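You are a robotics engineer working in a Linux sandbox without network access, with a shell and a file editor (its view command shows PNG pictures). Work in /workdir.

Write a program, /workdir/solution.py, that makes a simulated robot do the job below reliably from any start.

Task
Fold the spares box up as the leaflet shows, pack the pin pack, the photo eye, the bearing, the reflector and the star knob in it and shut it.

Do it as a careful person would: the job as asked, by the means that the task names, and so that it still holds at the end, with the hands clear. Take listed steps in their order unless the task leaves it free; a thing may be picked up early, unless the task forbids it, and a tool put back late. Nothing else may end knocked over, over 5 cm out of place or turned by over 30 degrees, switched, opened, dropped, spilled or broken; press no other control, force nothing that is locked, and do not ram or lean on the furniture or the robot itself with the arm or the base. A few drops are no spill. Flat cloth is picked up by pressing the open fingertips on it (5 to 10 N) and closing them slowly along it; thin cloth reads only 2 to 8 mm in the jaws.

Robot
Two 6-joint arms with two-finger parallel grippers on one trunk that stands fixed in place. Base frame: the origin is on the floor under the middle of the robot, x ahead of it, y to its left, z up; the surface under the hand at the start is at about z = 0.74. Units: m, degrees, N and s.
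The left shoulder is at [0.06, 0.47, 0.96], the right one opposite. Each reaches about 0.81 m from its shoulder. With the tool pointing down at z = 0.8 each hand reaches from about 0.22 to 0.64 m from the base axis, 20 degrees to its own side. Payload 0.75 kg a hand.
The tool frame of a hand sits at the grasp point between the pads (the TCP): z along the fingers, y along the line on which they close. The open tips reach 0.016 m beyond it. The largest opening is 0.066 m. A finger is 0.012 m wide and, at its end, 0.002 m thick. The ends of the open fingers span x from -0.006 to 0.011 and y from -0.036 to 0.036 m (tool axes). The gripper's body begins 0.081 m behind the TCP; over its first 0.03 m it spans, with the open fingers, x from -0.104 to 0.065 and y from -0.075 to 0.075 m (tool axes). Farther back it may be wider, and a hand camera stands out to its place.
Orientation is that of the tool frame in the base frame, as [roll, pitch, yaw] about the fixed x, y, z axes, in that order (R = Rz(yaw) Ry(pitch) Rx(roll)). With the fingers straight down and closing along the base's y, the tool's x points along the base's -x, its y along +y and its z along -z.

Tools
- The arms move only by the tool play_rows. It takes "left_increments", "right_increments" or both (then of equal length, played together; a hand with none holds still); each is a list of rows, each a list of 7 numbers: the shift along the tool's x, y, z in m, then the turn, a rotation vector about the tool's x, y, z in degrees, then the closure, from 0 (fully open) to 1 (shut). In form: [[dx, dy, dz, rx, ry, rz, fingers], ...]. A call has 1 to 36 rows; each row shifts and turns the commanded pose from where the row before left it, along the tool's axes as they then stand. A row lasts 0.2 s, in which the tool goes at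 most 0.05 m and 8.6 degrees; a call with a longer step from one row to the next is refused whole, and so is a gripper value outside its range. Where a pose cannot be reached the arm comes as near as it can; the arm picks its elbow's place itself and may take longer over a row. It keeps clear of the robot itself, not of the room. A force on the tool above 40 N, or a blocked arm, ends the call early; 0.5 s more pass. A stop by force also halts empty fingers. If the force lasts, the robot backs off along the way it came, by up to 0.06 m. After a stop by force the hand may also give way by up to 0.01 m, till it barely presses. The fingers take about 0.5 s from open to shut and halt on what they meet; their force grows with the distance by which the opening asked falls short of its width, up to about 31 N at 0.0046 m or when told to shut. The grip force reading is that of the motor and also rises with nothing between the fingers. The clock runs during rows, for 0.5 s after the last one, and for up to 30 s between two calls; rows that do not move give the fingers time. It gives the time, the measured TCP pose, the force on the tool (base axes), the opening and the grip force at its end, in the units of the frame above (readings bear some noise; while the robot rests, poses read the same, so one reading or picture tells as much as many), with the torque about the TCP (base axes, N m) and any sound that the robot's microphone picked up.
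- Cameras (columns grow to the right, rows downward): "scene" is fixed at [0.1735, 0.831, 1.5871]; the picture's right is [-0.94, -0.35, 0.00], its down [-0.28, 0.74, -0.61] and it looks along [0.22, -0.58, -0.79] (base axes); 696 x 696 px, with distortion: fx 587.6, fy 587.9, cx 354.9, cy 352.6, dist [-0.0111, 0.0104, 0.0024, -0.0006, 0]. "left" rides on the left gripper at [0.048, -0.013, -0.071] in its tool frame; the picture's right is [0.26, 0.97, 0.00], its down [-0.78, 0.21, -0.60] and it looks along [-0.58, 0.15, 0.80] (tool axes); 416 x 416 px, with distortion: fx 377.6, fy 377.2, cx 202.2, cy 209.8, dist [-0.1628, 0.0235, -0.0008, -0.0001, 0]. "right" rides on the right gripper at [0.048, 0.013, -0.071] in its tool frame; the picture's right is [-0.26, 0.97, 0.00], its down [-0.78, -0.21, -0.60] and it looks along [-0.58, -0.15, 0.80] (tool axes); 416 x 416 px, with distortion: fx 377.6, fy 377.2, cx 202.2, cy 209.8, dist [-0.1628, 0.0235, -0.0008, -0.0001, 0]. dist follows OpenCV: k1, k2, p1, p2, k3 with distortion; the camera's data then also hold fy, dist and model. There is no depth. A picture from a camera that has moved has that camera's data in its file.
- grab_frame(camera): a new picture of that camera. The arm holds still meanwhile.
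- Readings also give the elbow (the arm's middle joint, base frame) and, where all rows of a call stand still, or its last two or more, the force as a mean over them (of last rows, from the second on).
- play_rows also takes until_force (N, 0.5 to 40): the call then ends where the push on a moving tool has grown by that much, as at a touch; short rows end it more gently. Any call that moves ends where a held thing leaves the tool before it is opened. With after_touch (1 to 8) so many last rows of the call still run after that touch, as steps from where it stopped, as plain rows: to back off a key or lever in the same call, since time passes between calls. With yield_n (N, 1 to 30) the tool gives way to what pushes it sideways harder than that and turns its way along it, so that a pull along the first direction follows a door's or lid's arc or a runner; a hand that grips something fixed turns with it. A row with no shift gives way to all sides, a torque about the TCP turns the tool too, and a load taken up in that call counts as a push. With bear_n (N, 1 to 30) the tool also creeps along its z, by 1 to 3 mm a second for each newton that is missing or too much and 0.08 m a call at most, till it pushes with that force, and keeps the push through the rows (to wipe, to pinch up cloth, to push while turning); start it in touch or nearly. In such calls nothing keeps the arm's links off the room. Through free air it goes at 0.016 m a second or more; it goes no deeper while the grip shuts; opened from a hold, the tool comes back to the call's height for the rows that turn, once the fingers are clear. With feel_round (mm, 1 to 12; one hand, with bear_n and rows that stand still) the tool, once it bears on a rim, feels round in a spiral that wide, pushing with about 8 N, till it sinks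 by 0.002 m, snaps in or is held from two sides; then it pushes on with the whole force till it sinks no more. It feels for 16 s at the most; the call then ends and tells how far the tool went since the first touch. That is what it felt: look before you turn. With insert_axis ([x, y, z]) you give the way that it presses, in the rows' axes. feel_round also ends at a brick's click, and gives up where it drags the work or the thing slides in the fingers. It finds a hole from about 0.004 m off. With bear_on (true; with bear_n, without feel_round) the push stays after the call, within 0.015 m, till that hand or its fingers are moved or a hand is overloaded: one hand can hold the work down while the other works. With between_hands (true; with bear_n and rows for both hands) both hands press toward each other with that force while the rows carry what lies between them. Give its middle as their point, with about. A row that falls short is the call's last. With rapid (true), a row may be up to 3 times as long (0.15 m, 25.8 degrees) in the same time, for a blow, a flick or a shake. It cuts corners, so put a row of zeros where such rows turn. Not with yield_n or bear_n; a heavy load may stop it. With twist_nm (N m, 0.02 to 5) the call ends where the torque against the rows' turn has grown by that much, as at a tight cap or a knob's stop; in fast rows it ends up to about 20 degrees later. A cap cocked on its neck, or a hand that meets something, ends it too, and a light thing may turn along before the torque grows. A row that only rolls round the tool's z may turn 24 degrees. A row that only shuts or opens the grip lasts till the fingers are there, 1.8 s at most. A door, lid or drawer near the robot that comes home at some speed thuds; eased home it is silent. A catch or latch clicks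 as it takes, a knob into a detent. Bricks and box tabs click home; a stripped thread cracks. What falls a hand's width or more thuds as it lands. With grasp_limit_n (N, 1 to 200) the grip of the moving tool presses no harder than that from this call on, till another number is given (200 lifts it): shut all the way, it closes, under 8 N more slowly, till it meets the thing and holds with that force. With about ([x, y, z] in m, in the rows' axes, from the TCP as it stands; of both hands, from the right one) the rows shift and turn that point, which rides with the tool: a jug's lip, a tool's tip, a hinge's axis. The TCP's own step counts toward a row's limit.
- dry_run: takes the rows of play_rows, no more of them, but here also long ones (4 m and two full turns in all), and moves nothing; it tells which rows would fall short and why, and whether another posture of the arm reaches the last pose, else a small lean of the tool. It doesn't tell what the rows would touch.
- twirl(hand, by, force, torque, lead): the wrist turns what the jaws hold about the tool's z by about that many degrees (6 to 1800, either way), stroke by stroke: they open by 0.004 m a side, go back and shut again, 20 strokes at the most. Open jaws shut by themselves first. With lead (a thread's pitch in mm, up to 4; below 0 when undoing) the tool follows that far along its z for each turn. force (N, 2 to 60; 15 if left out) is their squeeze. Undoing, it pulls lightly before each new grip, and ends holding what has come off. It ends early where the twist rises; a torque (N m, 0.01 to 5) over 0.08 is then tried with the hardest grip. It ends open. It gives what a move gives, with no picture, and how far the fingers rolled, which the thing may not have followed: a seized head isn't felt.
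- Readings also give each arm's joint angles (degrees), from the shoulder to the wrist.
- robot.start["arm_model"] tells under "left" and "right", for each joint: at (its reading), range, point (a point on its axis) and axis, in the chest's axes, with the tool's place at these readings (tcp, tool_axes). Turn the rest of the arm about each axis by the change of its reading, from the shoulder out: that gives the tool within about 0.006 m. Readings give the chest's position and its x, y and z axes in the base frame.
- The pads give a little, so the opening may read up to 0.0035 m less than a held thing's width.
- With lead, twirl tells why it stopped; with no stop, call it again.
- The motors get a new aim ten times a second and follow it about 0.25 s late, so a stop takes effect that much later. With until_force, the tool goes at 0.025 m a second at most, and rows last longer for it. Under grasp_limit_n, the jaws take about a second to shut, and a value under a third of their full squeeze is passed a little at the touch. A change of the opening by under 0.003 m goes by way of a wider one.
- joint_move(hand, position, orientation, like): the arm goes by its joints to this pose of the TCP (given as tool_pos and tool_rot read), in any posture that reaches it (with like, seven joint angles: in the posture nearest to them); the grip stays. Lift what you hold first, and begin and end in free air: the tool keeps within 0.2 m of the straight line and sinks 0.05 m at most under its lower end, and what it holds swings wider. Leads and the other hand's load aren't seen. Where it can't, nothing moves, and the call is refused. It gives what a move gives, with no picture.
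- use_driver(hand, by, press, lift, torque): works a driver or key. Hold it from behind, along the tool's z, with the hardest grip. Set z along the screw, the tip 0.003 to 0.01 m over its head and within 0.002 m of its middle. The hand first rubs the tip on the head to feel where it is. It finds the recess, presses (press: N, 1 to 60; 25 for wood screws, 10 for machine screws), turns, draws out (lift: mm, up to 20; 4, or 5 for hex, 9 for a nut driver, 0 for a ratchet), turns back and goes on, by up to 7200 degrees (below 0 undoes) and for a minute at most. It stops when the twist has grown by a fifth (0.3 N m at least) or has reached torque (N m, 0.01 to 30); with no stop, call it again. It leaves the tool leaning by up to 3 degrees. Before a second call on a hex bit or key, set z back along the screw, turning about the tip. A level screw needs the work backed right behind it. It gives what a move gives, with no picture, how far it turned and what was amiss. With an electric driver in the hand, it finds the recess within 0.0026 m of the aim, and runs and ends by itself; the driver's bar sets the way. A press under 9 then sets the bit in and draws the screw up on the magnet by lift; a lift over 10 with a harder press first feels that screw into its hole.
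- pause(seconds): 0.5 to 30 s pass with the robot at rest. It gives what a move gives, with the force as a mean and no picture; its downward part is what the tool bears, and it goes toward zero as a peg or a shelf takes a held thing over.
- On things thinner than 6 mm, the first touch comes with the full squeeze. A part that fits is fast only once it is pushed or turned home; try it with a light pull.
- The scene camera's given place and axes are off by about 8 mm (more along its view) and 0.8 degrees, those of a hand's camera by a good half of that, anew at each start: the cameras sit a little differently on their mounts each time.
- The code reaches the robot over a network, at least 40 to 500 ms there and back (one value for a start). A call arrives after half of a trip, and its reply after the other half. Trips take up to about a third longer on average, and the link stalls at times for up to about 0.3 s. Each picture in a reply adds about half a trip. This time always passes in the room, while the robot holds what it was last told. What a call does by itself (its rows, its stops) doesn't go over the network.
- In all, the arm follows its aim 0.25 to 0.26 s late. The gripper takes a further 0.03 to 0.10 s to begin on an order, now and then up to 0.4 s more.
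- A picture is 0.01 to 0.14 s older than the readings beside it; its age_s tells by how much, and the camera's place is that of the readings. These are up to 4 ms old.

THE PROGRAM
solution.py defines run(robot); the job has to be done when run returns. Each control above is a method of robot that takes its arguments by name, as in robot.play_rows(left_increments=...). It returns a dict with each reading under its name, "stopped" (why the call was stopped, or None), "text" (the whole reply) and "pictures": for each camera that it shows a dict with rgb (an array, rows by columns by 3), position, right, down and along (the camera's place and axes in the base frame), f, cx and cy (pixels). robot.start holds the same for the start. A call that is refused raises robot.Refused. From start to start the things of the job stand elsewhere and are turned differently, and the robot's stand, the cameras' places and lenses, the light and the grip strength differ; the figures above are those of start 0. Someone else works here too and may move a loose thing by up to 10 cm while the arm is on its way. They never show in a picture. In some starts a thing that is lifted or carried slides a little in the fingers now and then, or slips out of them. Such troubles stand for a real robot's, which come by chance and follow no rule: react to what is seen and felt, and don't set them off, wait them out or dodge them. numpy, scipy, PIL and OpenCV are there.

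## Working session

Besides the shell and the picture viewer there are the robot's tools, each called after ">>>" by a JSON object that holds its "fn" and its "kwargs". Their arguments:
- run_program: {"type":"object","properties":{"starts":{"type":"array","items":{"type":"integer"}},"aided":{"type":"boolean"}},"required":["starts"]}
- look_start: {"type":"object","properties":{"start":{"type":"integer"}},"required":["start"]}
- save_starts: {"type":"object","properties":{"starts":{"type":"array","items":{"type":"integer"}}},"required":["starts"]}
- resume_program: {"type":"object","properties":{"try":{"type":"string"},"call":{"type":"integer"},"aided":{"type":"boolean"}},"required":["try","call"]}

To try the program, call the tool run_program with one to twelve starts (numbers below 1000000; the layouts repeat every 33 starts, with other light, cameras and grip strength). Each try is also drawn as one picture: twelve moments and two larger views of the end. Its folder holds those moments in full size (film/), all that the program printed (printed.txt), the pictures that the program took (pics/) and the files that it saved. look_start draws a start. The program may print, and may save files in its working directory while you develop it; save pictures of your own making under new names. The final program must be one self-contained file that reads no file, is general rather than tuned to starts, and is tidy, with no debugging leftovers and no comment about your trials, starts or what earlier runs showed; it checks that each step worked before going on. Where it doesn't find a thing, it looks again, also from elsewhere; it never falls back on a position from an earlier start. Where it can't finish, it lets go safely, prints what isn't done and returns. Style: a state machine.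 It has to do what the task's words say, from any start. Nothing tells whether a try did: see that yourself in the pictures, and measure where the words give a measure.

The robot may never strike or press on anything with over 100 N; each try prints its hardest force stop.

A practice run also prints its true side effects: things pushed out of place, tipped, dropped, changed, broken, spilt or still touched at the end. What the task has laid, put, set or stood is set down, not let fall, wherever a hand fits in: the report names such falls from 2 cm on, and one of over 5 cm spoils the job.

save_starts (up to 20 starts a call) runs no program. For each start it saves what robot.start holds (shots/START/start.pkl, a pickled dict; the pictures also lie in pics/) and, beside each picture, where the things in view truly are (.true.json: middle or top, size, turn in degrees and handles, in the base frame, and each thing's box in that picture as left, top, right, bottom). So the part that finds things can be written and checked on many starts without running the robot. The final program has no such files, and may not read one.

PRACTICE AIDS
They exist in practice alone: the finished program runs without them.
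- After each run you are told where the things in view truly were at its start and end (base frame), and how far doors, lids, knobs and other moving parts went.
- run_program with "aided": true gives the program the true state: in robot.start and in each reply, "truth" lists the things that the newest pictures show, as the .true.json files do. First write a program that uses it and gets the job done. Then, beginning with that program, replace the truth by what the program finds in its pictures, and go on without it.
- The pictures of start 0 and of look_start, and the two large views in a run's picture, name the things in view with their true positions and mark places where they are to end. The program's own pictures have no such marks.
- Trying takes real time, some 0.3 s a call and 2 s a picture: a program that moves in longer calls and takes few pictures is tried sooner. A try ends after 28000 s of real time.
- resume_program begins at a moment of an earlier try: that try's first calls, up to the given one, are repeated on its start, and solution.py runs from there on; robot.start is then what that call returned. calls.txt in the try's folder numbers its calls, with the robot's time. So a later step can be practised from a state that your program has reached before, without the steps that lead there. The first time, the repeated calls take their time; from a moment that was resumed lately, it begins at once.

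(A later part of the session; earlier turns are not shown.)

```bash
cd /workdir; cat > tmp/survey.py <<'E'
import json,pickle,os
import numpy as np
from PIL import Image, ImageDraw
for s in range(40):
    if not os.path.exists(f'shots/{s}'): continue
    T={}
    for c in ['scene','left','right']:
        d=json.load(open(f'shots/{s}/pics/000_{c}.true.json'))
        T.update({t['name']:t for t in d['things']})
    st=pickle.load(open(f'shots/{s}/start.pkl','rb'))
    b=T['spares box']
    print(s,b['centre'][:3],b['size'],b['yaw'],'| cam',st['pictures']['scene']['position'], '| L',st['left_tool_pos'], 'R',st['right_tool_pos'])
    print('    ',[(n[:4],T[n]['centre'][:2],T[n]['yaw']) for n in T if not n.startswith('spares')])
for k in range(0,36,9):
    im=Image.new('RGB',(696*3,696*3))
    for i in range(9):
        s=k+i
        a=Image.open(f'shots/{s}/pics/000_scene.png').convert('RGB'); ImageDraw.Draw(a).text((10,10),str(s),fill=(255,255,0),font_size=40)
        im.paste(a,(696*(i%3),696*(i//3)))
    im.resize((1566,1566)).save(f'tmp/sheet{k}.png')
E
python3 tmp/survey.py
```

```text
0 [0.439, 0.421, 0.741] [0.173, 0.158, 0.003] -176.0 | cam [0.1735 0.831  1.5871] | L [0.4097, 0.3809, 0.9677] R [0.2859, -0.034, 1.0434]
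     [('pin ', [0.587, -0.02], 88.0), ('phot', [0.301, 0.008], 129.0), ('bear', [0.299, -0.185], -128.0), ('refl', [0.555, 0.072], -17.0), ('star', [0.346, 0.077], -86.0)]
1 [0.429, 0.36, 0.741] [0.173, 0.158, 0.003] 48.0 | cam [0.0867 0.9382 1.5563] | L [0.4376, 0.3483, 1.0579] R [0.288, -0.0023, 1.0611]
     [('pin ', [0.542, -0.042], -145.0), ('phot', [0.369, 0.0], -64.0), ('bear', [0.393, 0.09], 26.0), ('refl', [0.55, 0.062], -120.0), ('star', [0.269, 0.086], 146.0)]
2 [0.368, 0.387, 0.741] [0.173, 0.158, 0.003] -2.0 | cam [0.1706 0.8832 1.5992] | L [0.4201, 0.3283, 1.0125] R [0.2858, -0.0371, 1.0497]
     [('pin ', [0.563, -0.045], 57.0), ('phot', [0.362, -0.099], 10.0), ('bear', [0.375, 0.086], 12.0), ('refl', [0.52, 0.165], 9.0), ('star', [0.475, 0.026], 130.0)]
3 [0.397, 0.282, 0.741] [0.173, 0.158, 0.003] -20.0 | cam [0.2312 0.9401 1.4253] | L [0.3167, 0.1583, 1.0673] R [0.3353, -0.1089, 1.0017]
     [('pin ', [0.423, -0.139], -86.0), ('phot', [0.506, -0.06], -136.0), ('bear', [0.578, -0.203], 11.0), ('refl', [0.572, 0.019], -24.0), ('star', [0.427, 0.003], -128.0)]
4 [0.376, 0.266, 0.741] [0.173, 0.158, 0.003] -20.0 | cam [0.15   1.4825 1.8979] | L [0.3217, 0.1473, 1.0438] R [0.3624, -0.2071, 1.0481]
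     [('pin ', [0.409, -0.298], 103.0), ('phot', [0.289, 0.007], -153.0), ('bear', [0.549, -0.149], -130.0), ('refl', [0.356, -0.171], -69.0), ('star', [0.423, -0.037], 49.0)]
5 [0.39, 0.252, 0.741] [0.173, 0.158, 0.003] -12.0 | cam [-0.0324 -0.45    1.8748] | L [0.3728, 0.1878, 0.9748] R [0.3282, -0.1313, 1.0293]
     [('pin ', [0.293, -0.069], 50.0), ('phot', [0.428, 0.016], 73.0), ('refl', [0.452, -0.184], -18.0), ('star', [0.42, -0.085], 73.0)]
6 [0.335, 0.202, 0.741] [0.173, 0.158, 0.003] 12.0 | cam [-0.0481 -0.416   1.5093] | L [0.3157, 0.1593, 1.0425] R [0.3274, -0.1323, 1.0447]
     [('pin ', [0.364, -0.047], -42.0), ('phot', [0.297, -0.21], -80.0), ('bear', [0.462, -0.095], 41.0), ('refl', [0.551, -0.054], -83.0), ('star', [0.436, -0.239], 146.0)]
7 [0.463, 0.306, 0.741] [0.173, 0.158, 0.003] 20.0 | cam [-0.1292  1.0647  1.6386] | L [0.4119, 0.3561, 1.0137] R [0.3422, -0.0813, 0.9946]
     [('pin ', [0.358, 0.054], 65.0), ('phot', [0.53, -0.134], 162.0), ('bear', [0.476, -0.002], 134.0), ('refl', [0.552, 0.105], 156.0), ('star', [0.447, -0.08], -62.0)]
8 [0.416, 0.326, 0.741] [0.173, 0.158, 0.003] -1.0 | cam [-0.304   1.0199  2.2681] | L [0.3709, 0.1911, 0.9676] R [0.3461, -0.063, 0.9735]
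     [('pin ', [0.518, -0.13], -27.0), ('phot', [0.273, -0.093], -100.0), ('bear', [0.495, 0.024], 135.0), ('refl', [0.583, 0.039], -77.0), ('star', [0.406, -0.022], -34.0)]
9 [0.413, 0.278, 0.741] [0.173, 0.158, 0.003] 33.0 | cam [0.176  0.7942 1.5613] | L [0.3565, 0.217, 0.968] R [0.3327, -0.1185, 0.9953]
     [('pin ', [0.576, 0.044], -67.0), ('phot', [0.584, -0.082], 4.0), ('bear', [0.47, -0.212], 121.0), ('refl', [0.382, -0.074], 55.0), ('star', [0.302, 0.014], -14.0)]
10 [0.405, 0.284, 0.741] [0.173, 0.158, 0.003] 56.0 | cam [ 0.1094 -1.0694  1.2097] | L [0.3498, 0.229, 0.979] R [0.2812, -0.0627, 1.067]
     [('pin ', [0.302, 0.092], -173.0), ('phot', [0.432, -0.182], -62.0), ('bear', [0.612, -0.069], 176.0), ('refl', [0.299, 0.006], 99.0), ('star', [0.461, -0.096], -143.0)]
11 [0.34, 0.233, 0.741] [0.173, 0.158, 0.003] 7.0 | cam [-0.1649 -0.616   1.8428] | L [0.2776, 0.0836, 1.0515] R [0.3951, -0.2725, 1.0579]
     [('pin ', [0.343, -0.052], 172.0), ('phot', [0.372, -0.308], 64.0), ('bear', [0.594, -0.253], 72.0), ('refl', [0.337, -0.169], -147.0), ('star', [0.467, 0.023], -123.0)]
12 [0.31, 0.341, 0.741] [0.173, 0.158, 0.003] 25.0 | cam [0.1477 1.0368 1.39  ] | L [0.4298, 0.3745, 1.0255] R [0.3511, 0.0028, 0.9731]
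     [('pin ', [0.54, 0.111], -94.0), ('phot', [0.587, -0.012], 10.0), ('bear', [0.399, 0.002], -115.0), ('refl', [0.364, 0.106], 176.0), ('star', [0.484, -0.111], -79.0), ('leaf', [0.706, 0.372], -98.0)]
13 [0.393, 0.298, 0.741] [0.173, 0.158, 0.003] -36.0 | cam [0.1108 0.8416 1.4509] | L [0.353, 0.2236, 1.0345] R [0.3267, -0.1338, 1.0002]
     [('pin ', [0.318, -0.165], -119.0), ('phot', [0.442, -0.198], -43.0), ('bear', [0.437, -0.085], 61.0), ('refl', [0.328, -0.022], -158.0), ('star', [0.542, -0.084], 96.0)]
14 [0.414, 0.35, 0.741] [0.173, 0.158, 0.003] -4.0 | cam [ 0.1021 -0.1784  1.6262] | L [0.4501, 0.3918, 0.9758] R [0.3498, -0.0289, 1.0007]
     [('pin ', [0.369, 0.097], -164.0), ('phot', [0.289, 0.021], -103.0), ('bear', [0.412, -0.018], -119.0), ('refl', [0.272, 0.136], 33.0), ('star', [0.627, 0.235], -70.0)]
15 [0.363, 0.205, 0.741] [0.173, 0.158, 0.003] -5.0 | cam [-0.1012 -0.3186  1.5052] | L [0.3621, 0.2081, 0.9725] R [0.3394, -0.0935, 1.0183]
     [('pin ', [0.397, -0.115], -95.0), ('phot', [0.593, -0.128], -3.0), ('bear', [0.351, 0.003], -80.0), ('refl', [0.478, 0.002], 147.0), ('star', [0.284, -0.083], -114.0)]
16 [0.387, 0.267, 0.741] [0.173, 0.158, 0.003] 26.0 | cam [0.1996 0.9008 1.4479] | L [0.3151, 0.1611, 1.0528] R [0.3439, -0.0733, 1.0166]
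     [('pin ', [0.595, -0.081], 114.0), ('phot', [0.297, -0.046], -89.0), ('bear', [0.48, -0.213], 0.0), ('refl', [0.396, -0.014], 115.0), ('star', [0.483, -0.11], 65.0)]
17 [0.481, 0.377, 0.741] [0.173, 0.158, 0.003] -18.0 | cam [-0.303  -0.5986  2.1496] | L [0.3923, 0.3826, 1.0438] R [0.2874, 0.0043, 1.0362]
     [('pin ', [0.522, -0.1], -78.0), ('phot', [0.488, 0.015], -92.0), ('bear', [0.371, 0.017], 173.0), ('refl', [0.563, 0.081], 106.0), ('star', [0.473, 0.118], 39.0)]
18 [0.406, 0.321, 0.741] [0.173, 0.158, 0.003] 34.0 | cam [0.1496 1.0087 1.4315] | L [0.3721, 0.2857, 1.069] R [0.3415, -0.0849, 0.9808]
     [('pin ', [0.412, 0.048], 10.0), ('phot', [0.53, 0.126], 33.0), ('bear', [0.596, -0.059], 99.0), ('refl', [0.405, -0.03], 4.0), ('star', [0.29, 0.07], 62.0)]
19 [0.475, 0.309, 0.741] [0.173, 0.158, 0.003] 49.0 | cam [0.1653 1.5473 1.864 ] | L [0.3105, 0.1716, 1.0541] R [0.3262, -0.1343, 1.0473]
     [('pin ', [0.308, -0.049], 70.0), ('phot', [0.418, -0.16], 166.0), ('bear', [0.4, 0.001], 81.0), ('refl', [0.498, -0.082], 93.0), ('star', [0.578, -0.026], 65.0)]
20 [0.351, 0.315, 0.741] [0.173, 0.158, 0.003] 158.0 | cam [0.2081 0.7979 1.4627] | L [0.4416, 0.2887, 0.9801] R [0.3288, -0.1275, 1.0331]
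     [('pin ', [0.444, -0.174], 161.0), ('phot', [0.457, -0.299], -71.0), ('bear', [0.324, -0.124], 99.0), ('refl', [0.486, -0.084], -93.0), ('star', [0.559, 0.003], 154.0)]
21 [0.44, 0.325, 0.741] [0.173, 0.158, 0.003] -1.0 | cam [0.3416 0.9769 1.3949] | L [0.3667, 0.2004, 0.9725] R [0.2797, -0.0685, 1.0546]
     [('pin ', [0.334, -0.022], -134.0), ('phot', [0.471, -0.023], -175.0), ('bear', [0.422, -0.224], 24.0), ('refl', [0.532, -0.161], 23.0), ('star', [0.477, 0.075], 66.0)]
22 [0.456, 0.224, 0.741] [0.173, 0.158, 0.003] 2.0 | cam [0.0434 0.896  1.3825] | L [0.3582, 0.2161, 1.0659] R [0.3384, -0.0962, 1.0015]
     [('pin ', [0.437, -0.1], 88.0), ('phot', [0.308, -0.103], 124.0), ('bear', [0.596, -0.124], 48.0), ('refl', [0.361, -0.008], 13.0), ('star', [0.273, 0.113], -70.0)]
23 [0.423, 0.061, 0.741] [0.173, 0.158, 0.003] -30.0 | cam [0.4126 0.7359 1.445 ] | L [0.3441, 0.0783, 0.9836] R [0.3452, -0.2348, 1.0183]
     [('pin ', [0.469, -0.227], 130.0), ('phot', [0.317, -0.235], 49.0), ('bear', [0.641, -0.274], -65.0), ('refl', [0.327, -0.158], -165.0), ('star', [0.569, -0.169], 61.0)]
24 [0.425, 0.226, 0.741] [0.173, 0.158, 0.003] 3.0 | cam [0.3286 0.8787 1.4146] | L [0.3691, 0.1962, 1.0051] R [0.3392, -0.0942, 1.0092]
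     [('pin ', [0.324, -0.062], 164.0), ('phot', [0.321, -0.162], -130.0), ('bear', [0.546, -0.243], 52.0), ('refl', [0.521, 0.012], 169.0), ('star', [0.459, -0.023], 1.0)]
25 [0.329, 0.401, 0.741] [0.173, 0.158, 0.003] 3.0 | cam [0.0171 0.9906 1.3897] | L [0.3089, 0.4131, 1.0626] R [0.2864, 0.0173, 0.9912]
     [('pin ', [0.514, -0.089], -82.0), ('phot', [0.438, 0.027], 6.0), ('bear', [0.472, 0.122], 95.0), ('refl', [0.387, 0.165], 67.0), ('star', [0.317, 0.108], 127.0)]
26 [0.337, 0.229, 0.741] [0.173, 0.158, 0.003] -8.0 | cam [0.2326 0.8046 1.5441] | L [0.3199, 0.1513, 1.0587] R [0.3364, -0.7051, 1.0343]
     [('pin ', [0.302, -0.147], -178.0), ('phot', [0.324, -0.074], 18.0), ('bear', [0.504, -0.186], 129.0), ('refl', [0.485, -0.028], -95.0), ('star', [0.563, -0.112], 68.0), ('iner', [0.413, -0.785], 3.0), ('pier', [0.5, -0.84], 0.0), ('groo', [0.345, -0.785], -90.0)]
27 [0.402, 0.381, 0.741] [0.173, 0.158, 0.003] -30.0 | cam [-0.1361  1.2324  1.5529] | L [0.4091, 0.3385, 1.0443] R [0.2868, -0.0026, 0.9421]
     [('pin ', [0.491, 0.071], -44.0), ('phot', [0.347, 0.066], 173.0), ('bear', [0.273, 0.136], 18.0), ('refl', [0.296, -0.079], -113.0), ('star', [0.617, 0.175], -72.0)]
28 [0.353, 0.171, 0.741] [0.173, 0.158, 0.003] 12.0 | cam [ 0.0863 -0.526   1.6008] | L [0.3903, 0.1477, 0.9688] R [0.4087, -0.279, 1.045]
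     [('pin ', [0.604, -0.255], 31.0), ('phot', [0.325, -0.156], -74.0), ('bear', [0.278, -0.279], -25.0), ('refl', [0.362, -0.074], -174.0), ('star', [0.448, -0.054], -40.0)]
29 [0.501, 0.313, 0.741] [0.173, 0.158, 0.003] -14.0 | cam [-0.236   1.0182  2.2491] | L [0.4083, 0.2275, 1.0073] R [0.3323, -0.1198, 1.0374]
     [('pin ', [0.498, -0.214], 128.0), ('phot', [0.456, 0.074], -180.0), ('bear', [0.332, -0.05], -59.0), ('refl', [0.576, -0.175], 94.0), ('star', [0.41, -0.079], 136.0)]
30 [0.333, 0.295, 0.741] [0.173, 0.158, 0.003] 10.0 | cam [0.1368 0.9719 1.3574] | L [0.3493, 0.23, 0.9938] R [0.3414, -0.0855, 1.0139]
     [('pin ', [0.345, 0.014], -2.0), ('phot', [0.539, -0.107], -170.0), ('bear', [0.399, -0.058], -165.0), ('refl', [0.534, 0.069], 23.0), ('star', [0.477, -0.042], -144.0)]
31 [0.409, 0.27, 0.741] [0.173, 0.158, 0.003] -12.0 | cam [0.219  1.3007 1.5078] | L [0.3417, 0.2409, 1.0634] R [0.2778, -0.0792, 1.0457]
     [('pin ', [0.464, -0.107], 67.0), ('phot', [0.319, -0.023], 149.0), ('bear', [0.56, -0.153], -94.0), ('refl', [0.452, 0.03], 21.0), ('star', [0.312, 0.052], 5.0)]
32 [0.408, 0.334, 0.741] [0.173, 0.158, 0.003] -16.0 | cam [0.181 1.305 1.572] | L [0.3947, 0.2787, 1.0376] R [0.3439, -0.0746, 0.9916]
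     [('pin ', [0.487, 0.109], 100.0), ('phot', [0.512, 0.015], 27.0), ('bear', [0.316, -0.085], -97.0), ('refl', [0.491, -0.163], 175.0), ('star', [0.392, -0.018], -2.0)]
33 [0.439, 0.421, 0.741] [0.173, 0.158, 0.003] -176.0 | cam [-0.0467 -0.6325  1.7198] | L [0.3805, 0.3224, 0.9921] R [0.3906, -0.6127, 0.9352]
     [('pin ', [0.587, -0.02], 88.0), ('phot', [0.301, 0.008], 129.0), ('bear', [0.299, -0.185], -128.0), ('refl', [0.555, 0.072], -17.0), ('star', [0.346, 0.077], -86.0), ('iner', [0.277, -0.685], 3.0), ('pier', [0.55, -0.74], 0.0), ('groo', [0.345, -0.685], -90.0)]
34 [0.429, 0.36, 0.741] [0.173, 0.158, 0.003] 48.0 | cam [-0.0601 -0.3898  1.9326] | L [0.3848, 0.4215, 0.9677] R [0.2862, -0.0283, 1.0199]
     [('pin ', [0.542, -0.042], -145.0), ('phot', [0.369, 0.0], -64.0), ('bear', [0.393, 0.09], 26.0), ('refl', [0.55, 0.062], -120.0), ('star', [0.268, 0.086], 146.0)]
35 [0.368, 0.387, 0.741] [0.173, 0.158, 0.003] -2.0 | cam [-0.1298  1.0775  1.7856] | L [0.3898, 0.3404, 1.0065] R [0.3441, -0.0727, 0.9684]
     [('pin ', [0.563, -0.045], 57.0), ('phot', [0.362, -0.099], 10.0), ('bear', [0.375, 0.086], 12.0), ('refl', [0.52, 0.165], 9.0), ('star', [0.475, 0.026], 130.0)]
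36 [0.397, 0.281, 0.741] [0.173, 0.158, 0.003] -20.0 | cam [0.062  1.0802 1.7604] | L [0.3603, 0.2111, 1.0083] R [0.2832, -0.0537, 1.0571]
     [('pin ', [0.423, -0.139], -86.0), ('phot', [0.506, -0.061], -136.0), ('bear', [0.578, -0.204], 11.0), ('refl', [0.572, 0.019], -24.0), ('star', [0.427, 0.003], -128.0)]
37 [0.376, 0.266, 0.741] [0.173, 0.158, 0.003] -20.0 | cam [0.1251 0.8728 1.439 ] | L [0.3182, 0.1549, 1.0681] R [0.3953, -0.2065, 0.9915]
     [('pin ', [0.409, -0.298], 103.0), ('phot', [0.289, 0.007], -153.0), ('bear', [0.549, -0.149], -130.0), ('refl', [0.356, -0.171], -69.0), ('star', [0.423, -0.037], 49.0)]
38 [0.39, 0.252, 0.741] [0.173, 0.158, 0.003] -12.0 | cam [0.0265 0.8073 1.403 ] | L [0.3589, 0.214, 1.0557] R [0.279, -0.0746, 1.0495]
     [('pin ', [0.293, -0.069], 50.0), ('phot', [0.428, 0.016], 73.0), ('bear', [0.51, 0.016], -91.0), ('refl', [0.452, -0.184], -18.0), ('star', [0.42, -0.085], 73.0)]
39 [0.335, 0.202, 0.741] [0.173, 0.158, 0.003] 12.0 | cam [ 0.0534 -0.0603  1.7415] | L [0.3161, 0.1582, 1.031] R [0.3343, -0.1128, 1.0288]
     [('pin ', [0.364, -0.047], -42.0), ('phot', [0.297, -0.21], -80.0), ('bear', [0.461, -0.095], 41.0), ('refl', [0.551, -0.054], -83.0), ('star', [0.436, -0.239], 146.0)]
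```

View /workdir/tmp/sheet0.png

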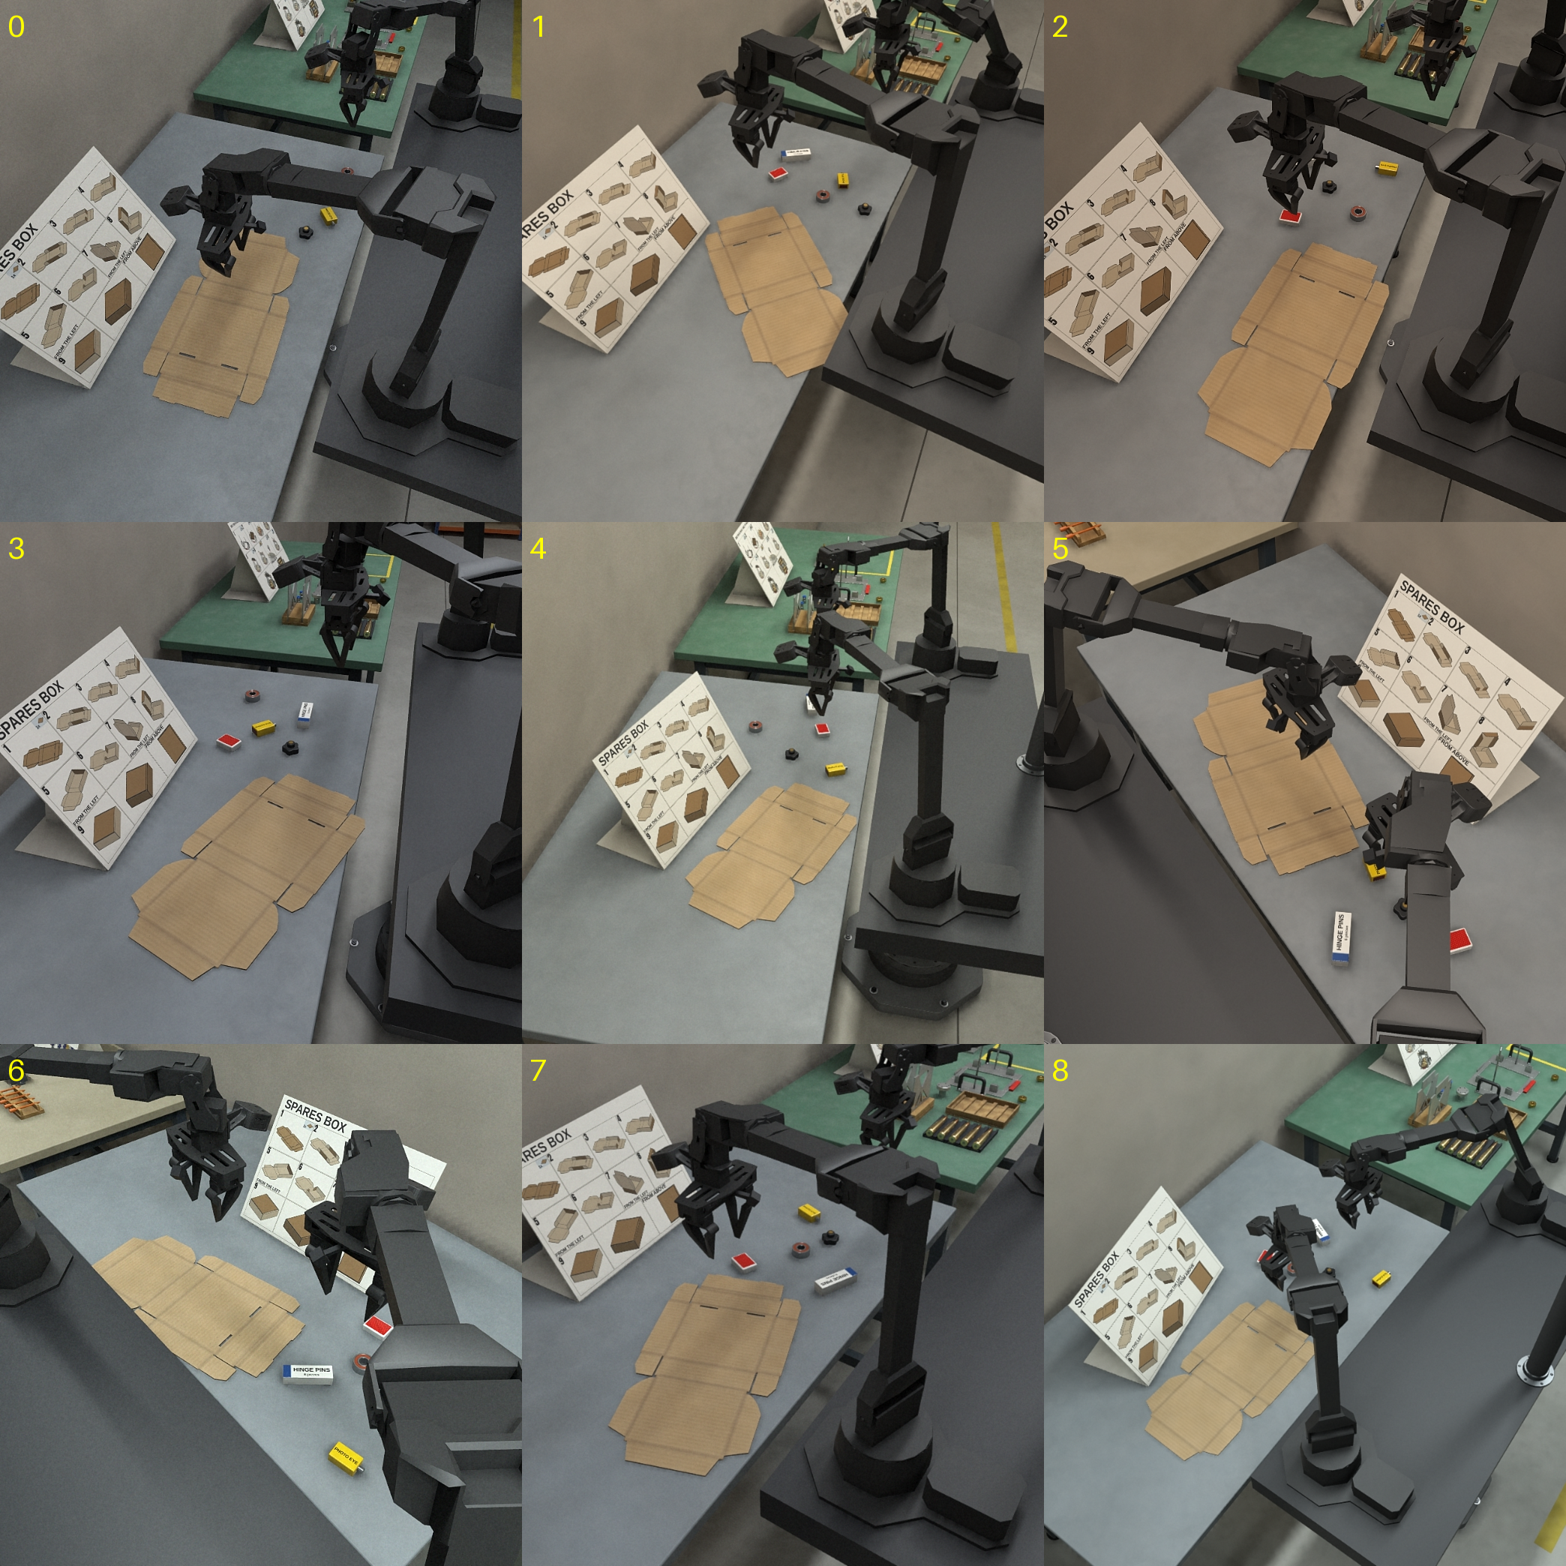

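View /workdir/tmp/sheet9.png

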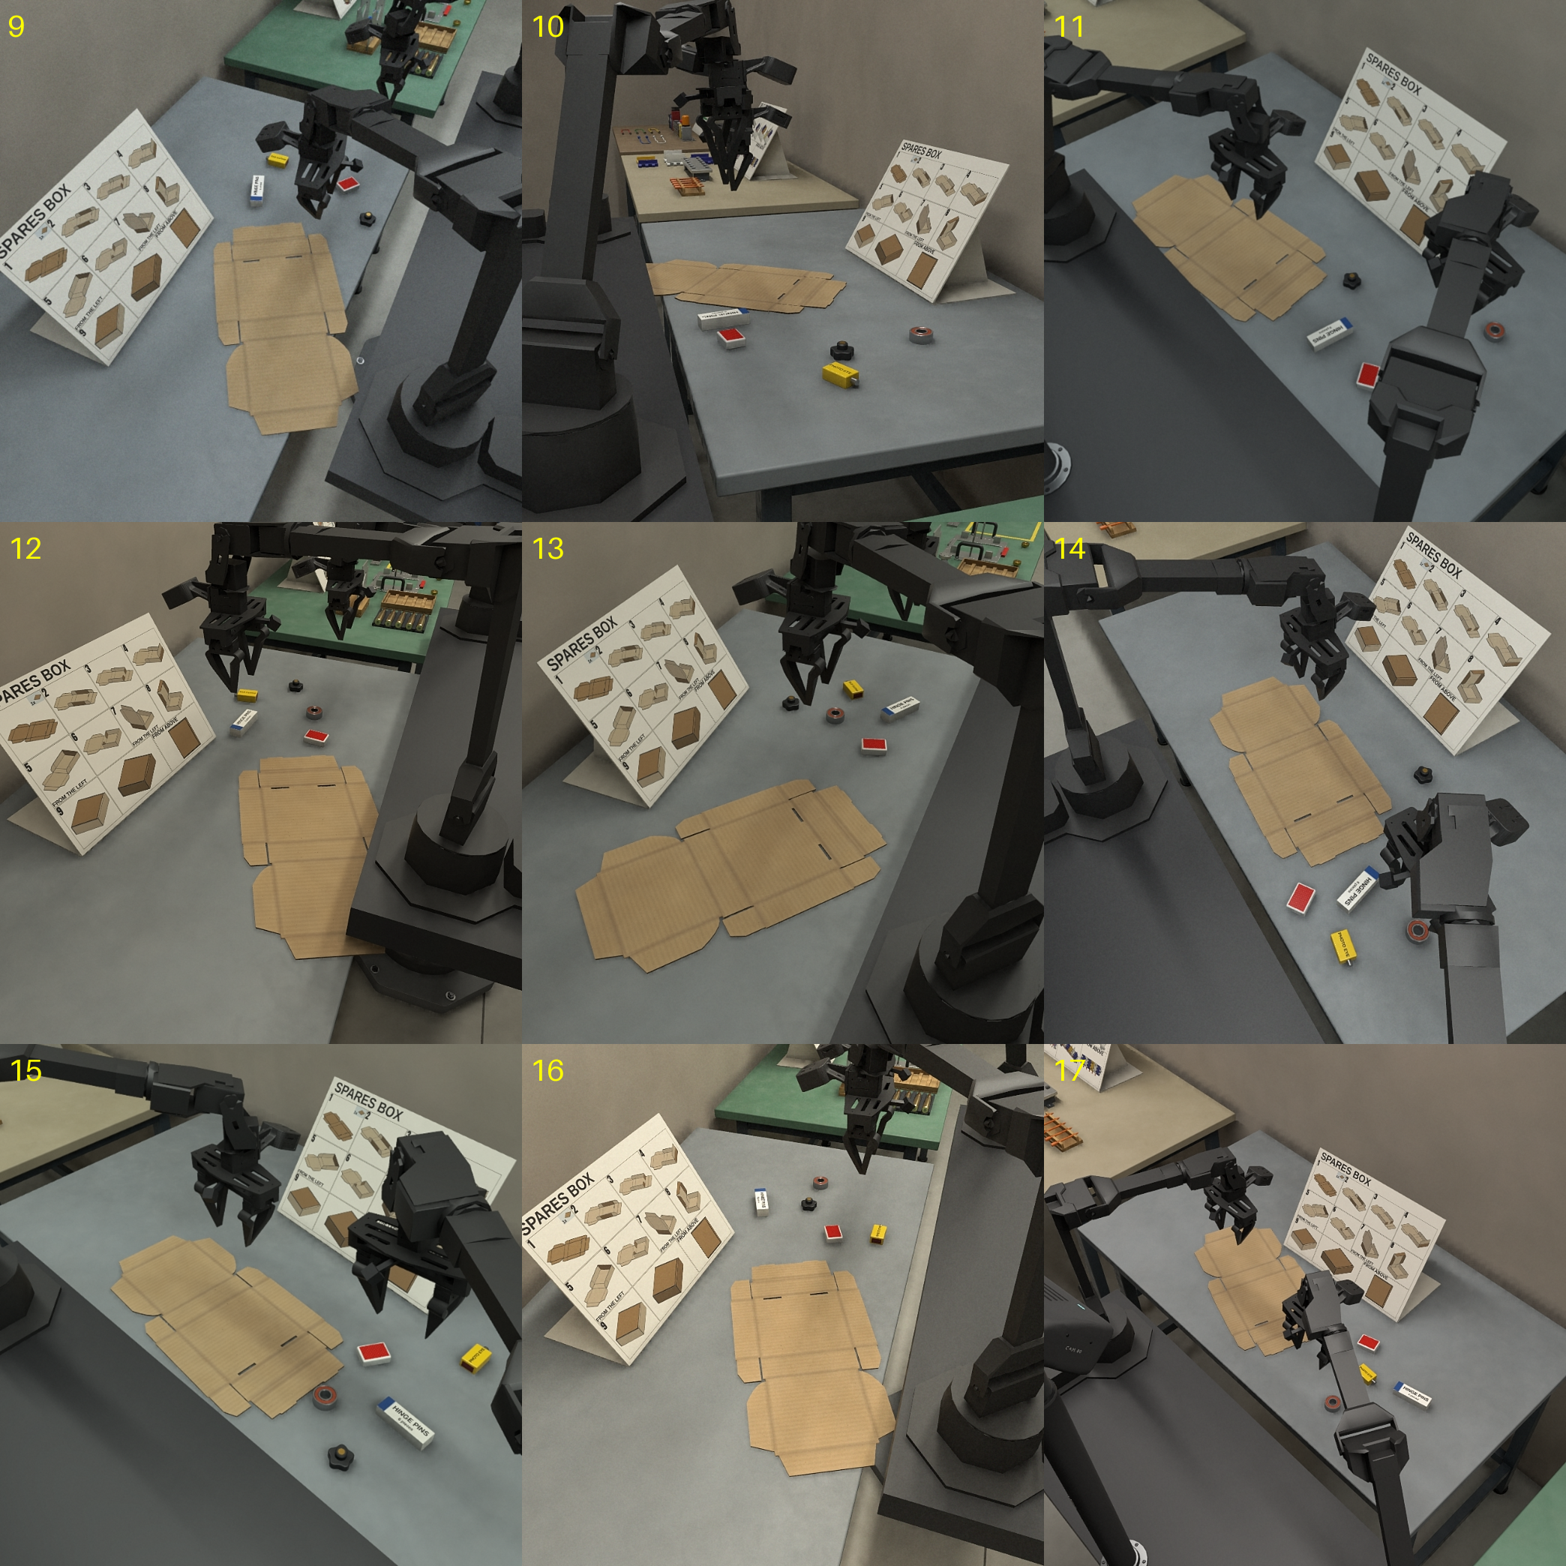

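```bash
cd /workdir; cat > solution.py <<'E'
import numpy as np
from scipy.spatial.transform import Rotation as Rot
from PIL import Image
def run(robot):
    s=robot.start
    print([k for k in dir(robot) if not k.startswith('_')])
    print([t for t in s['truth']] if 'truth' in s else None)
    def look(pos,rot):
        try:
            r=robot.joint_move(hand='left',position=pos,orientation=rot)
            print(r['text'])
            r=robot.grab_frame(camera='left')
            print(r.keys(), r['text'])
        except robot.Refused as e:
            print('refused',e)
    # leaflet centre near (0.706,0.372)
    for y in (0.28,0.372,0.46):
        look([0.52,y,0.98],[180,-25,180])
    for y in (0.28,0.372,0.46):
        look([0.52,y,0.90],[180,-25,180])
    look([0.42,0.36,0.95],[180,-25,180])
    r=robot.play_rows(left_increments=[[0,0,0,0,0,0,0]])
    print(r.keys(),r['text'],r['pictures'].keys())
E
```

```text
(no output)
```

>>> {"fn": "run_program", "kwargs": {"starts": [12], "aided": true}}

```text
start 12: the program ran to its end; ended at 11 s after 14 calls; force stops 0; side effects: none; picture: runs/004_start12/film.png
truly, at the start (base frame, m): spares box middle [0.31, 0.341, 0.741], turned 25.0 degrees; pin pack middle [0.54, 0.111, 0.751], turned -94.0 degrees; spares box inside top [0.309, 0.343, 0.743], turned 25.0 degrees; photo eye middle [0.587, -0.012, 0.75], turned 10.0 degrees; bearing middle [0.399, 0.002, 0.748], turned -115.0 degrees; reflector middle [0.364, 0.106, 0.748], turned 176.0 degrees; star knob middle [0.484, -0.111, 0.752], turned -79.0 degrees; spares box right side middle [0.408, 0.388, 0.741], turned to 0.0 degrees (shut 90.0, open 0.0); spares box right front ear middle [0.453, 0.294, 0.741], turned to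 -0.0 degrees (shut 90.0, open 0.0); spares box inner wall middle [0.376, 0.203, 0.741], turned to 0.0 degrees (shut 90.0, open 0.0); spares box right back ear middle [0.365, 0.479, 0.741], turned to 0.0 degrees (shut 90.0, open 0.0); spares box left front ear middle [0.256, 0.2, 0.741], turned to -0.0 degrees (shut 90.0, open 0.0); spares box front wall middle [0.354, 0.249, 0.741], turned to -0.0 degrees (shut 90.0, open 0.0); spares box wall top middle [0.365, 0.226, 0.741], turned to -0.0 degrees (shut 90.0, open 0.0); spares box back wall middle [0.266, 0.433, 0.741], turned to -0.0 degrees (shut 90.0, open 0.0); leaflet middle [0.706, 0.372, 0.873], turned -98.0 degrees
truly, at the end (base frame, m): spares box middle [0.31, 0.341, 0.741], turned 25.0 degrees; pin pack middle [0.54, 0.111, 0.751], turned -94.0 degrees; spares box inside top [0.309, 0.343, 0.743], turned 25.0 degrees; photo eye middle [0.587, -0.012, 0.75], turned 10.0 degrees; bearing middle [0.399, 0.002, 0.748], turned -115.0 degrees; reflector middle [0.364, 0.106, 0.748], turned 176.0 degrees; star knob middle [0.484, -0.111, 0.752], turned -79.0 degrees; spares box right side middle [0.408, 0.388, 0.741], turned to 0.0 degrees (shut 90.0, open 0.0); spares box right front ear middle [0.453, 0.294, 0.741], turned to -0.0 degrees (shut 90.0, open 0.0); spares box right back ear middle [0.365, 0.479, 0.741], turned to 0.0 degrees (shut 90.0, open 0.0); spares box front wall middle [0.354, 0.249, 0.741], turned to -0.0 degrees (shut 90.0, open 0.0); spares box wall top middle [0.365, 0.226, 0.741], turned to -0.0 degrees (shut 90.0, open 0.0); spares box inner wall middle [0.376, 0.203, 0.741], turned to 0.0 degrees (shut 90.0, open 0.0); spares box back wall middle [0.266, 0.433, 0.741], turned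 to -0.0 degrees (shut 90.0, open 0.0); spares box left side middle [0.211, 0.294, 0.741], turned to 0.0 degrees (shut 90.0, open 0.0); leaflet middle [0.706, 0.372, 0.873], turned -98.0 degrees
truly, parts that move: spares box right side turns from 90 (shut) to 0 (open) degrees: 0 at the start, 0 to 0 on the way, 0 at the end; spares box right front ear turns from 90 (shut) to 0 (open) degrees: -0 at the start, -0 to -0 on the way, -0 at the end; spares box inner wall turns from 90 (shut) to 0 (open) degrees: 0 at the start, 0 to 0 on the way, 0 at the end; spares box right back ear turns from 90 (shut) to 0 (open) degrees: 0 at the start, 0 to 0 on the way, 0 at the end; spares box left front ear turns from 90 (shut) to 0 (open) degrees: -0 at the start, -0 to -0 on the way, -0 at the end; spares box front wall turns from 90 (shut) to 0 (open) degrees: -0 at the start, -0 to -0 on the way, -0 at the end; spares box wall top turns from 90 (shut) to 0 (open) degrees: -0 at the start, -0 to -0 on the way, -0 at the end; spares box back wall turns from 90 (shut) to 0 (open) degrees: -0 at the start, -0 to -0 on the way, -0 at the end
-0.1, -0.5]
right_wrist_torque: [0.02, 0.01, 0.04]
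right_opening: 0.066
right_finger_force: 0.0
right_joint angles: [58.4, 49.6, 0.0, 28.1, -0.1, 103.6, 57.9]
right_elbow: [0.2001, -0.2429, 1.1092]
chest position: [-0.0001, 0.0001, 0.96]
chest axes: [[1.0, 0.0, 0.0], [0.0, 1.0, 0.0], [0.0, 0.0, 1.0]]
dict_keys(['stopped', 'text', 'taken', 'truth', 'pictures']) taken
time: 9.4
left_tool_pos: [0.4203, 0.3613, 0.9386]
left_tool_rot: [179.5, -26.5, -179.9]
left_contact_force: [11.6, -2.0, -0.4]
left_wrist_torque: [0.06, 0.04, -0.13]
left_opening: 0.066
left_finger_force: 0.0
left_joint angles: [13.8, 24.2, 0.0, 83.6, 5.7, 98.1, 13.3]
left_elbow: [0.2319, 0.4279, 1.2089]
right_tool_pos: [0.3514, 0.003, 0.9731]
right_tool_rot: [-178.8, -0.6, -179.5]
right_contact_force: [1.7, 3.0, 0.8]
right_wrist_torque: [-0.01, 0.03, 0.01]
right_opening: 0.066
right_finger_force: 0.1
right_joint angles: [58.4, 49.6, 0.0, 28.2, -0.1, 103.6, 57.9]
right_elbow: [0.2001, -0.2429, 1.1092]
chest position: [-0.0001, 0.0001, 0.96]
chest axes: [[1.0, 0.0, 0.0], [0.0, 1.0, 0.0], [0.0, 0.0, 1.0]]
dict_keys(['stopped', 'text', 'taken', 'truth', 'pictures']) taken
dict_keys(['stopped', 'text', 'time', 'left_tool_pos', 'left_tool_rot', 'left_contact_force', 'left_mean force', 'left_wrist_torque', 'left_opening', 'left_finger_force', 'left_joint angles', 'left_elbow', 'right_tool_pos', 'right_tool_rot', 'right_contact_force', 'right_mean force', 'right_wrist_torque', 'right_opening', 'right_finger_force', 'right_joint angles', 'right_elbow', "left joints allow a turn about the tool's z of", 'chest position', 'chest axes', 'truth', 'pictures']) time: 10.6
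left_tool_pos: [0.4198, 0.3612, 0.9383]
left_tool_rot: [179.4, -26.5, -179.8]
left_contact_force: [11.1, -1.6, 0.4]
left_mean force: [11.45, -2.58, -0.64]
left_wrist_torque: [0.04, 0.08, -0.13]
left_opening: 0.066
left_finger_force: 0.1
left_joint angles: [13.8, 24.1, 0.0, 83.8, 5.7, 98.1, 13.3]
left_elbow: [0.2319, 0.4279, 1.2089]
right_tool_pos: [0.3514, 0.003, 0.9731]
right_tool_rot: [-178.8, -0.6, -179.5]
right_contact_force: [0.5, 2.4, 1.4]
right_mean force: [1.87, 2.18, 1.0]
right_wrist_torque: [0.0, 0.05, 0.01]
right_opening: 0.066
right_finger_force: 0.0
right_joint angles: [58.4, 49.6, 0.0, 28.2, -0.1, 103.6, 57.9]
right_elbow: [0.2001, -0.2429, 1.1092]
left joints allow a turn about the tool's z of: [180.0, -160.0]
chest position: [-0.0001, 0.0001, 0.96]
chest axes: [[1.0, 0.0, 0.0], [0.0, 1.0, 0.0], [0.0, 0.0, 1.0]] dict_keys([])
```

```bash
cd /workdir; ls runs/004_start12 runs/004_start12/pics runs/004_start12/film; cat runs/004_start12/calls.txt | cut -c1-200; head -c 600 runs/004_start12/printed.txt; grep -E "left_tool|refused" runs/004_start12/printed.txt | cut -c1-200
python3 - <<'E'
from PIL import Image
import glob
fs=sorted(glob.glob('/workdir/runs/004_start12/pics/*left.png'))[1:]
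print(fs)
im=Image.new('RGB',(416*4,416*2))
for i,f in enumerate(fs): im.paste(Image.open(f).rotate(180),(416*(i%4),416*(i//4)))
im.save('/workdir/tmp/a.png')
E
```

```text
runs/004_start12:
calls.txt
film
film.png
pics
printed.txt
solution.py

runs/004_start12/film:
00_0s.png
01_0s.png
02_5s.png
03_5s.png
04_5s.png
05_5s.png
06_11s.png
07_11s.png
08_11s.png
09_11s.png
10_11s.png
11_11s.png

runs/004_start12/pics:
000_left.json
000_left.png
000_right.json
000_right.png
000_scene.json
000_scene.png
003_left.json
003_left.png
005_left.json
005_left.png
007_left.json
007_left.png
010_left.json
010_left.png
012_left.json
012_left.png
014_left.json
014_left.png
1 2.0 s joint_move
2 2.2 s grab_frame
3 3.3 s joint_move
4 3.5 s grab_frame
5 4.8 s joint_move
6 5.0 s grab_frame
7 6.3 s joint_move
8 6.5 s grab_frame
9 7.7 s joint_move
10 7.9 s grab_frame
11 9.4 s joint_move
12 9.6 s grab_frame
13 10.6 s play_rows
['Refused', 'start']
[{'name': 'spares box', 'centre': [0.31, 0.341, 0.741], 'size': [0.173, 0.158, 0.003], 'yaw': 25.0, 'tilt': 0, 'foot_top_z': [0.74, 0.743]}, {'name': 'pin pack', 'centre': [0.54, 0.111, 0.751], 'size': [0.09, 0.028, 0.022], 'yaw': -94.0, 'tilt': 0, 'foot_top_z': [0.74, 0.762]}, {'name': 'spares box inside', 'top': [0.309, 0.343, 0.743], 'size': [0.146, 0.121], 'yaw': 25.0}, {'name': 'photo eye', 'centre': [0.587, -0.012, 0.75], 'size': [0.058, 0.03, 0.02], 'yaw': 10.0, 'tilt': 0, 'foot_top_z': [0.74, 0.76]}, {'name': 'bearing', 'centre': [0.399, 0.002, 0.748], 'size': [0.0refused it found no way there; nothing moved
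left_tool_pos: [0.5179, 0.3711, 0.9712]
left_tool_rot: [179.5, -26.3, -179.7]
left_tool_pos: [0.5209, 0.4628, 0.9632]
left_tool_rot: [180.0, -27.1, -179.1]
left_tool_pos: [0.5143, 0.2777, 0.8913]
left_tool_rot: [179.5, -26.5, 179.1]
left_tool_pos: [0.5181, 0.3742, 0.8825]
left_tool_rot: [179.4, -26.9, -179.1]
left_tool_pos: [0.5178, 0.4632, 0.8833]
left_tool_rot: [179.8, -26.9, -179.1]
left_tool_pos: [0.4203, 0.3613, 0.9386]
left_tool_rot: [179.5, -26.5, -179.9]
dict_keys(['stopped', 'text', 'time', 'left_tool_pos', 'left_tool_rot', 'left_contact_force', 'left_mean force', 'left_wrist_torque', 'left_opening', 'left_finger_force', 'left_joint angles', 'left_el
left_tool_pos: [0.4198, 0.3612, 0.9383]
left_tool_rot: [179.4, -26.5, -179.8]
['/workdir/runs/004_start12/pics/003_left.png', '/workdir/runs/004_start12/pics/005_left.png', '/workdir/runs/004_start12/pics/007_left.png', '/workdir/runs/004_start12/pics/010_left.png', '/workdir/runs/004_start12/pics/012_left.png', '/workdir/runs/004_start12/pics/014_left.png']
```

View /workdir/tmp/a.png

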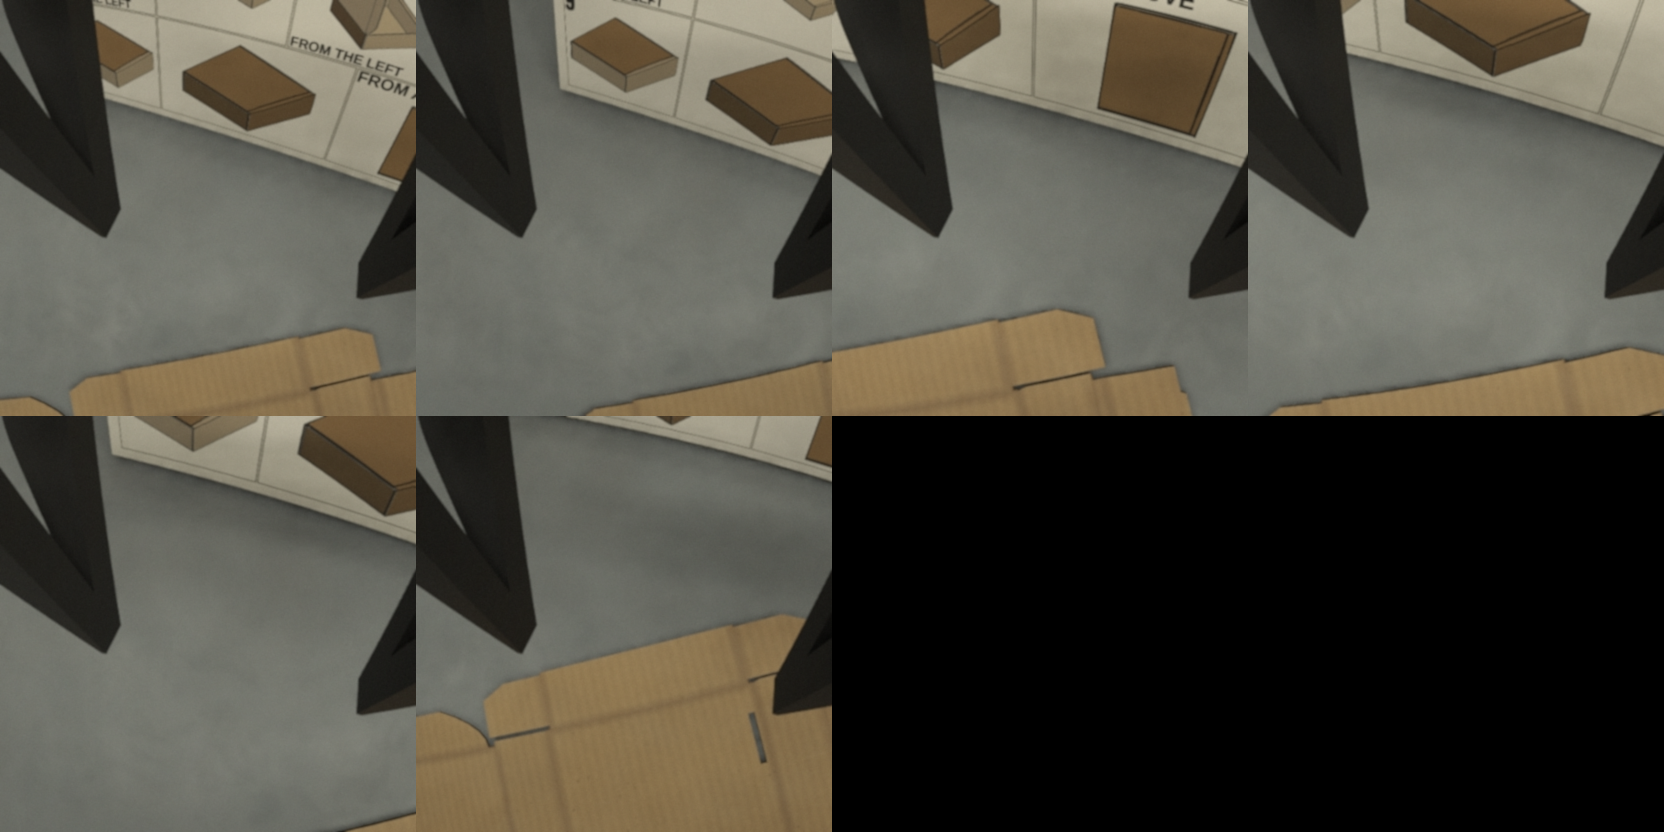

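```bash
cd /workdir; cat > solution.py <<'E'
import numpy as np
def run(robot):
    def look(pos,rot):
        try:
            r=robot.joint_move(hand='left',position=pos,orientation=rot)
            r=robot.grab_frame(camera='left')
        except robot.Refused as e:
            print('refused',e)
    for z in (1.02,0.94,0.86):
        for y in (0.26,0.34,0.42,0.50):
            look([0.55-(1.02-z)*0.2,y,z],[180,15,180])
E
```

```text
(no output)
```

>>> {"fn": "run_program", "kwargs": {"starts": [12]}}

```text
start 12: the program ran to its end; ended at 18 s after 24 calls; force stops 0; side effects: none; picture: runs/005_start12/film.png
truly, at the start (base frame, m): spares box middle [0.31, 0.341, 0.741], turned 25.0 degrees; pin pack middle [0.54, 0.111, 0.751], turned -94.0 degrees; spares box inside top [0.309, 0.343, 0.743], turned 25.0 degrees; photo eye middle [0.587, -0.012, 0.75], turned 10.0 degrees; bearing middle [0.399, 0.002, 0.748], turned -115.0 degrees; reflector middle [0.364, 0.106, 0.748], turned 176.0 degrees; star knob middle [0.484, -0.111, 0.752], turned -79.0 degrees; spares box right side middle [0.408, 0.388, 0.741], turned to 0.0 degrees (shut 90.0, open 0.0); spares box right front ear middle [0.453, 0.294, 0.741], turned to -0.0 degrees (shut 90.0, open 0.0); spares box inner wall middle [0.376, 0.203, 0.741], turned to 0.0 degrees (shut 90.0, open 0.0); spares box right back ear middle [0.365, 0.479, 0.741], turned to 0.0 degrees (shut 90.0, open 0.0); spares box left front ear middle [0.256, 0.2, 0.741], turned to -0.0 degrees (shut 90.0, open 0.0); spares box front wall middle [0.354, 0.249, 0.741], turned to -0.0 degrees (shut 90.0, open 0.0); spares box wall top middle [0.365, 0.226, 0.741], turned to -0.0 degrees (shut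 90.0, open 0.0); spares box back wall middle [0.266, 0.433, 0.741], turned to -0.0 degrees (shut 90.0, open 0.0); leaflet middle [0.706, 0.372, 0.873], turned -98.0 degrees
truly, at the end (base frame, m): spares box middle [0.31, 0.341, 0.741], turned 25.0 degrees; pin pack middle [0.54, 0.111, 0.751], turned -94.0 degrees; spares box inside top [0.309, 0.343, 0.743], turned 25.0 degrees; photo eye middle [0.587, -0.012, 0.75], turned 10.0 degrees; bearing middle [0.399, 0.002, 0.748], turned -115.0 degrees; reflector middle [0.364, 0.106, 0.748], turned 176.0 degrees; star knob middle [0.484, -0.111, 0.752], turned -79.0 degrees; spares box right back ear middle [0.365, 0.479, 0.741], turned to 0.0 degrees (shut 90.0, open 0.0); spares box right side middle [0.408, 0.388, 0.741], turned to 0.0 degrees (shut 90.0, open 0.0); leaflet middle [0.706, 0.372, 0.873], turned -98.0 degrees; spares box right lid wing middle [0.313, 0.565, 0.741], turned to 0.0 degrees (shut 90.0, open 0.0); spares box right front ear middle [0.453, 0.294, 0.741], turned to -0.0 degrees (shut 90.0, open 0.0); spares box back wall middle [0.266, 0.433, 0.741], turned to -0.0 degrees (shut 90.0, open 0.0); spares box inner wall middle [0.376, 0.203, 0.741], turned to 0.0 degrees (shut 90.0, open 0.0); spares box lid middle [0.225, 0.52, 0.741], turned to -0.0 degrees (shut 90.0, open 0.0); spares box front wall middle [0.354, 0.249, 0.741], turned to -0.0 degrees (shut 90.0, open 0.0)
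truly, parts that move: spares box right side turns from 90 (shut) to 0 (open) degrees: 0 at the start, 0 to 0 on the way, 0 at the end; spares box right front ear turns from 90 (shut) to 0 (open) degrees: -0 at the start, -0 to -0 on the way, -0 at the end; spares box inner wall turns from 90 (shut) to 0 (open) degrees: 0 at the start, 0 to 0 on the way, 0 at the end; spares box right back ear turns from 90 (shut) to 0 (open) degrees: 0 at the start, 0 to 0 on the way, 0 at the end; spares box left front ear turns from 90 (shut) to 0 (open) degrees: -0 at the start, -0 to -0 on the way, -0 at the end; spares box front wall turns from 90 (shut) to 0 (open) degrees: -0 at the start, -0 to -0 on the way, -0 at the end; spares box wall top turns from 90 (shut) to 0 (open) degrees: -0 at the start, -0 to -0 on the way, -0 at the end; spares box back wall turns from 90 (shut) to 0 (open) degrees: -0 at the start, -0 to -0 on the way, -0 at the end
```

```bash
cd /workdir; cat runs/005_start12/printed.txt; python3 - <<'E'
from PIL import Image
import glob
fs=sorted(glob.glob('/workdir/runs/005_start12/pics/*left.png'))[1:]
im=Image.new('RGB',(416*4,416*3))
for i,f in enumerate(fs): im.paste(Image.open(f).rotate(180),(416*(3-i%4),416*(i//4)))
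im.save('/workdir/tmp/a.png')
E
```

```text
(no output)
```

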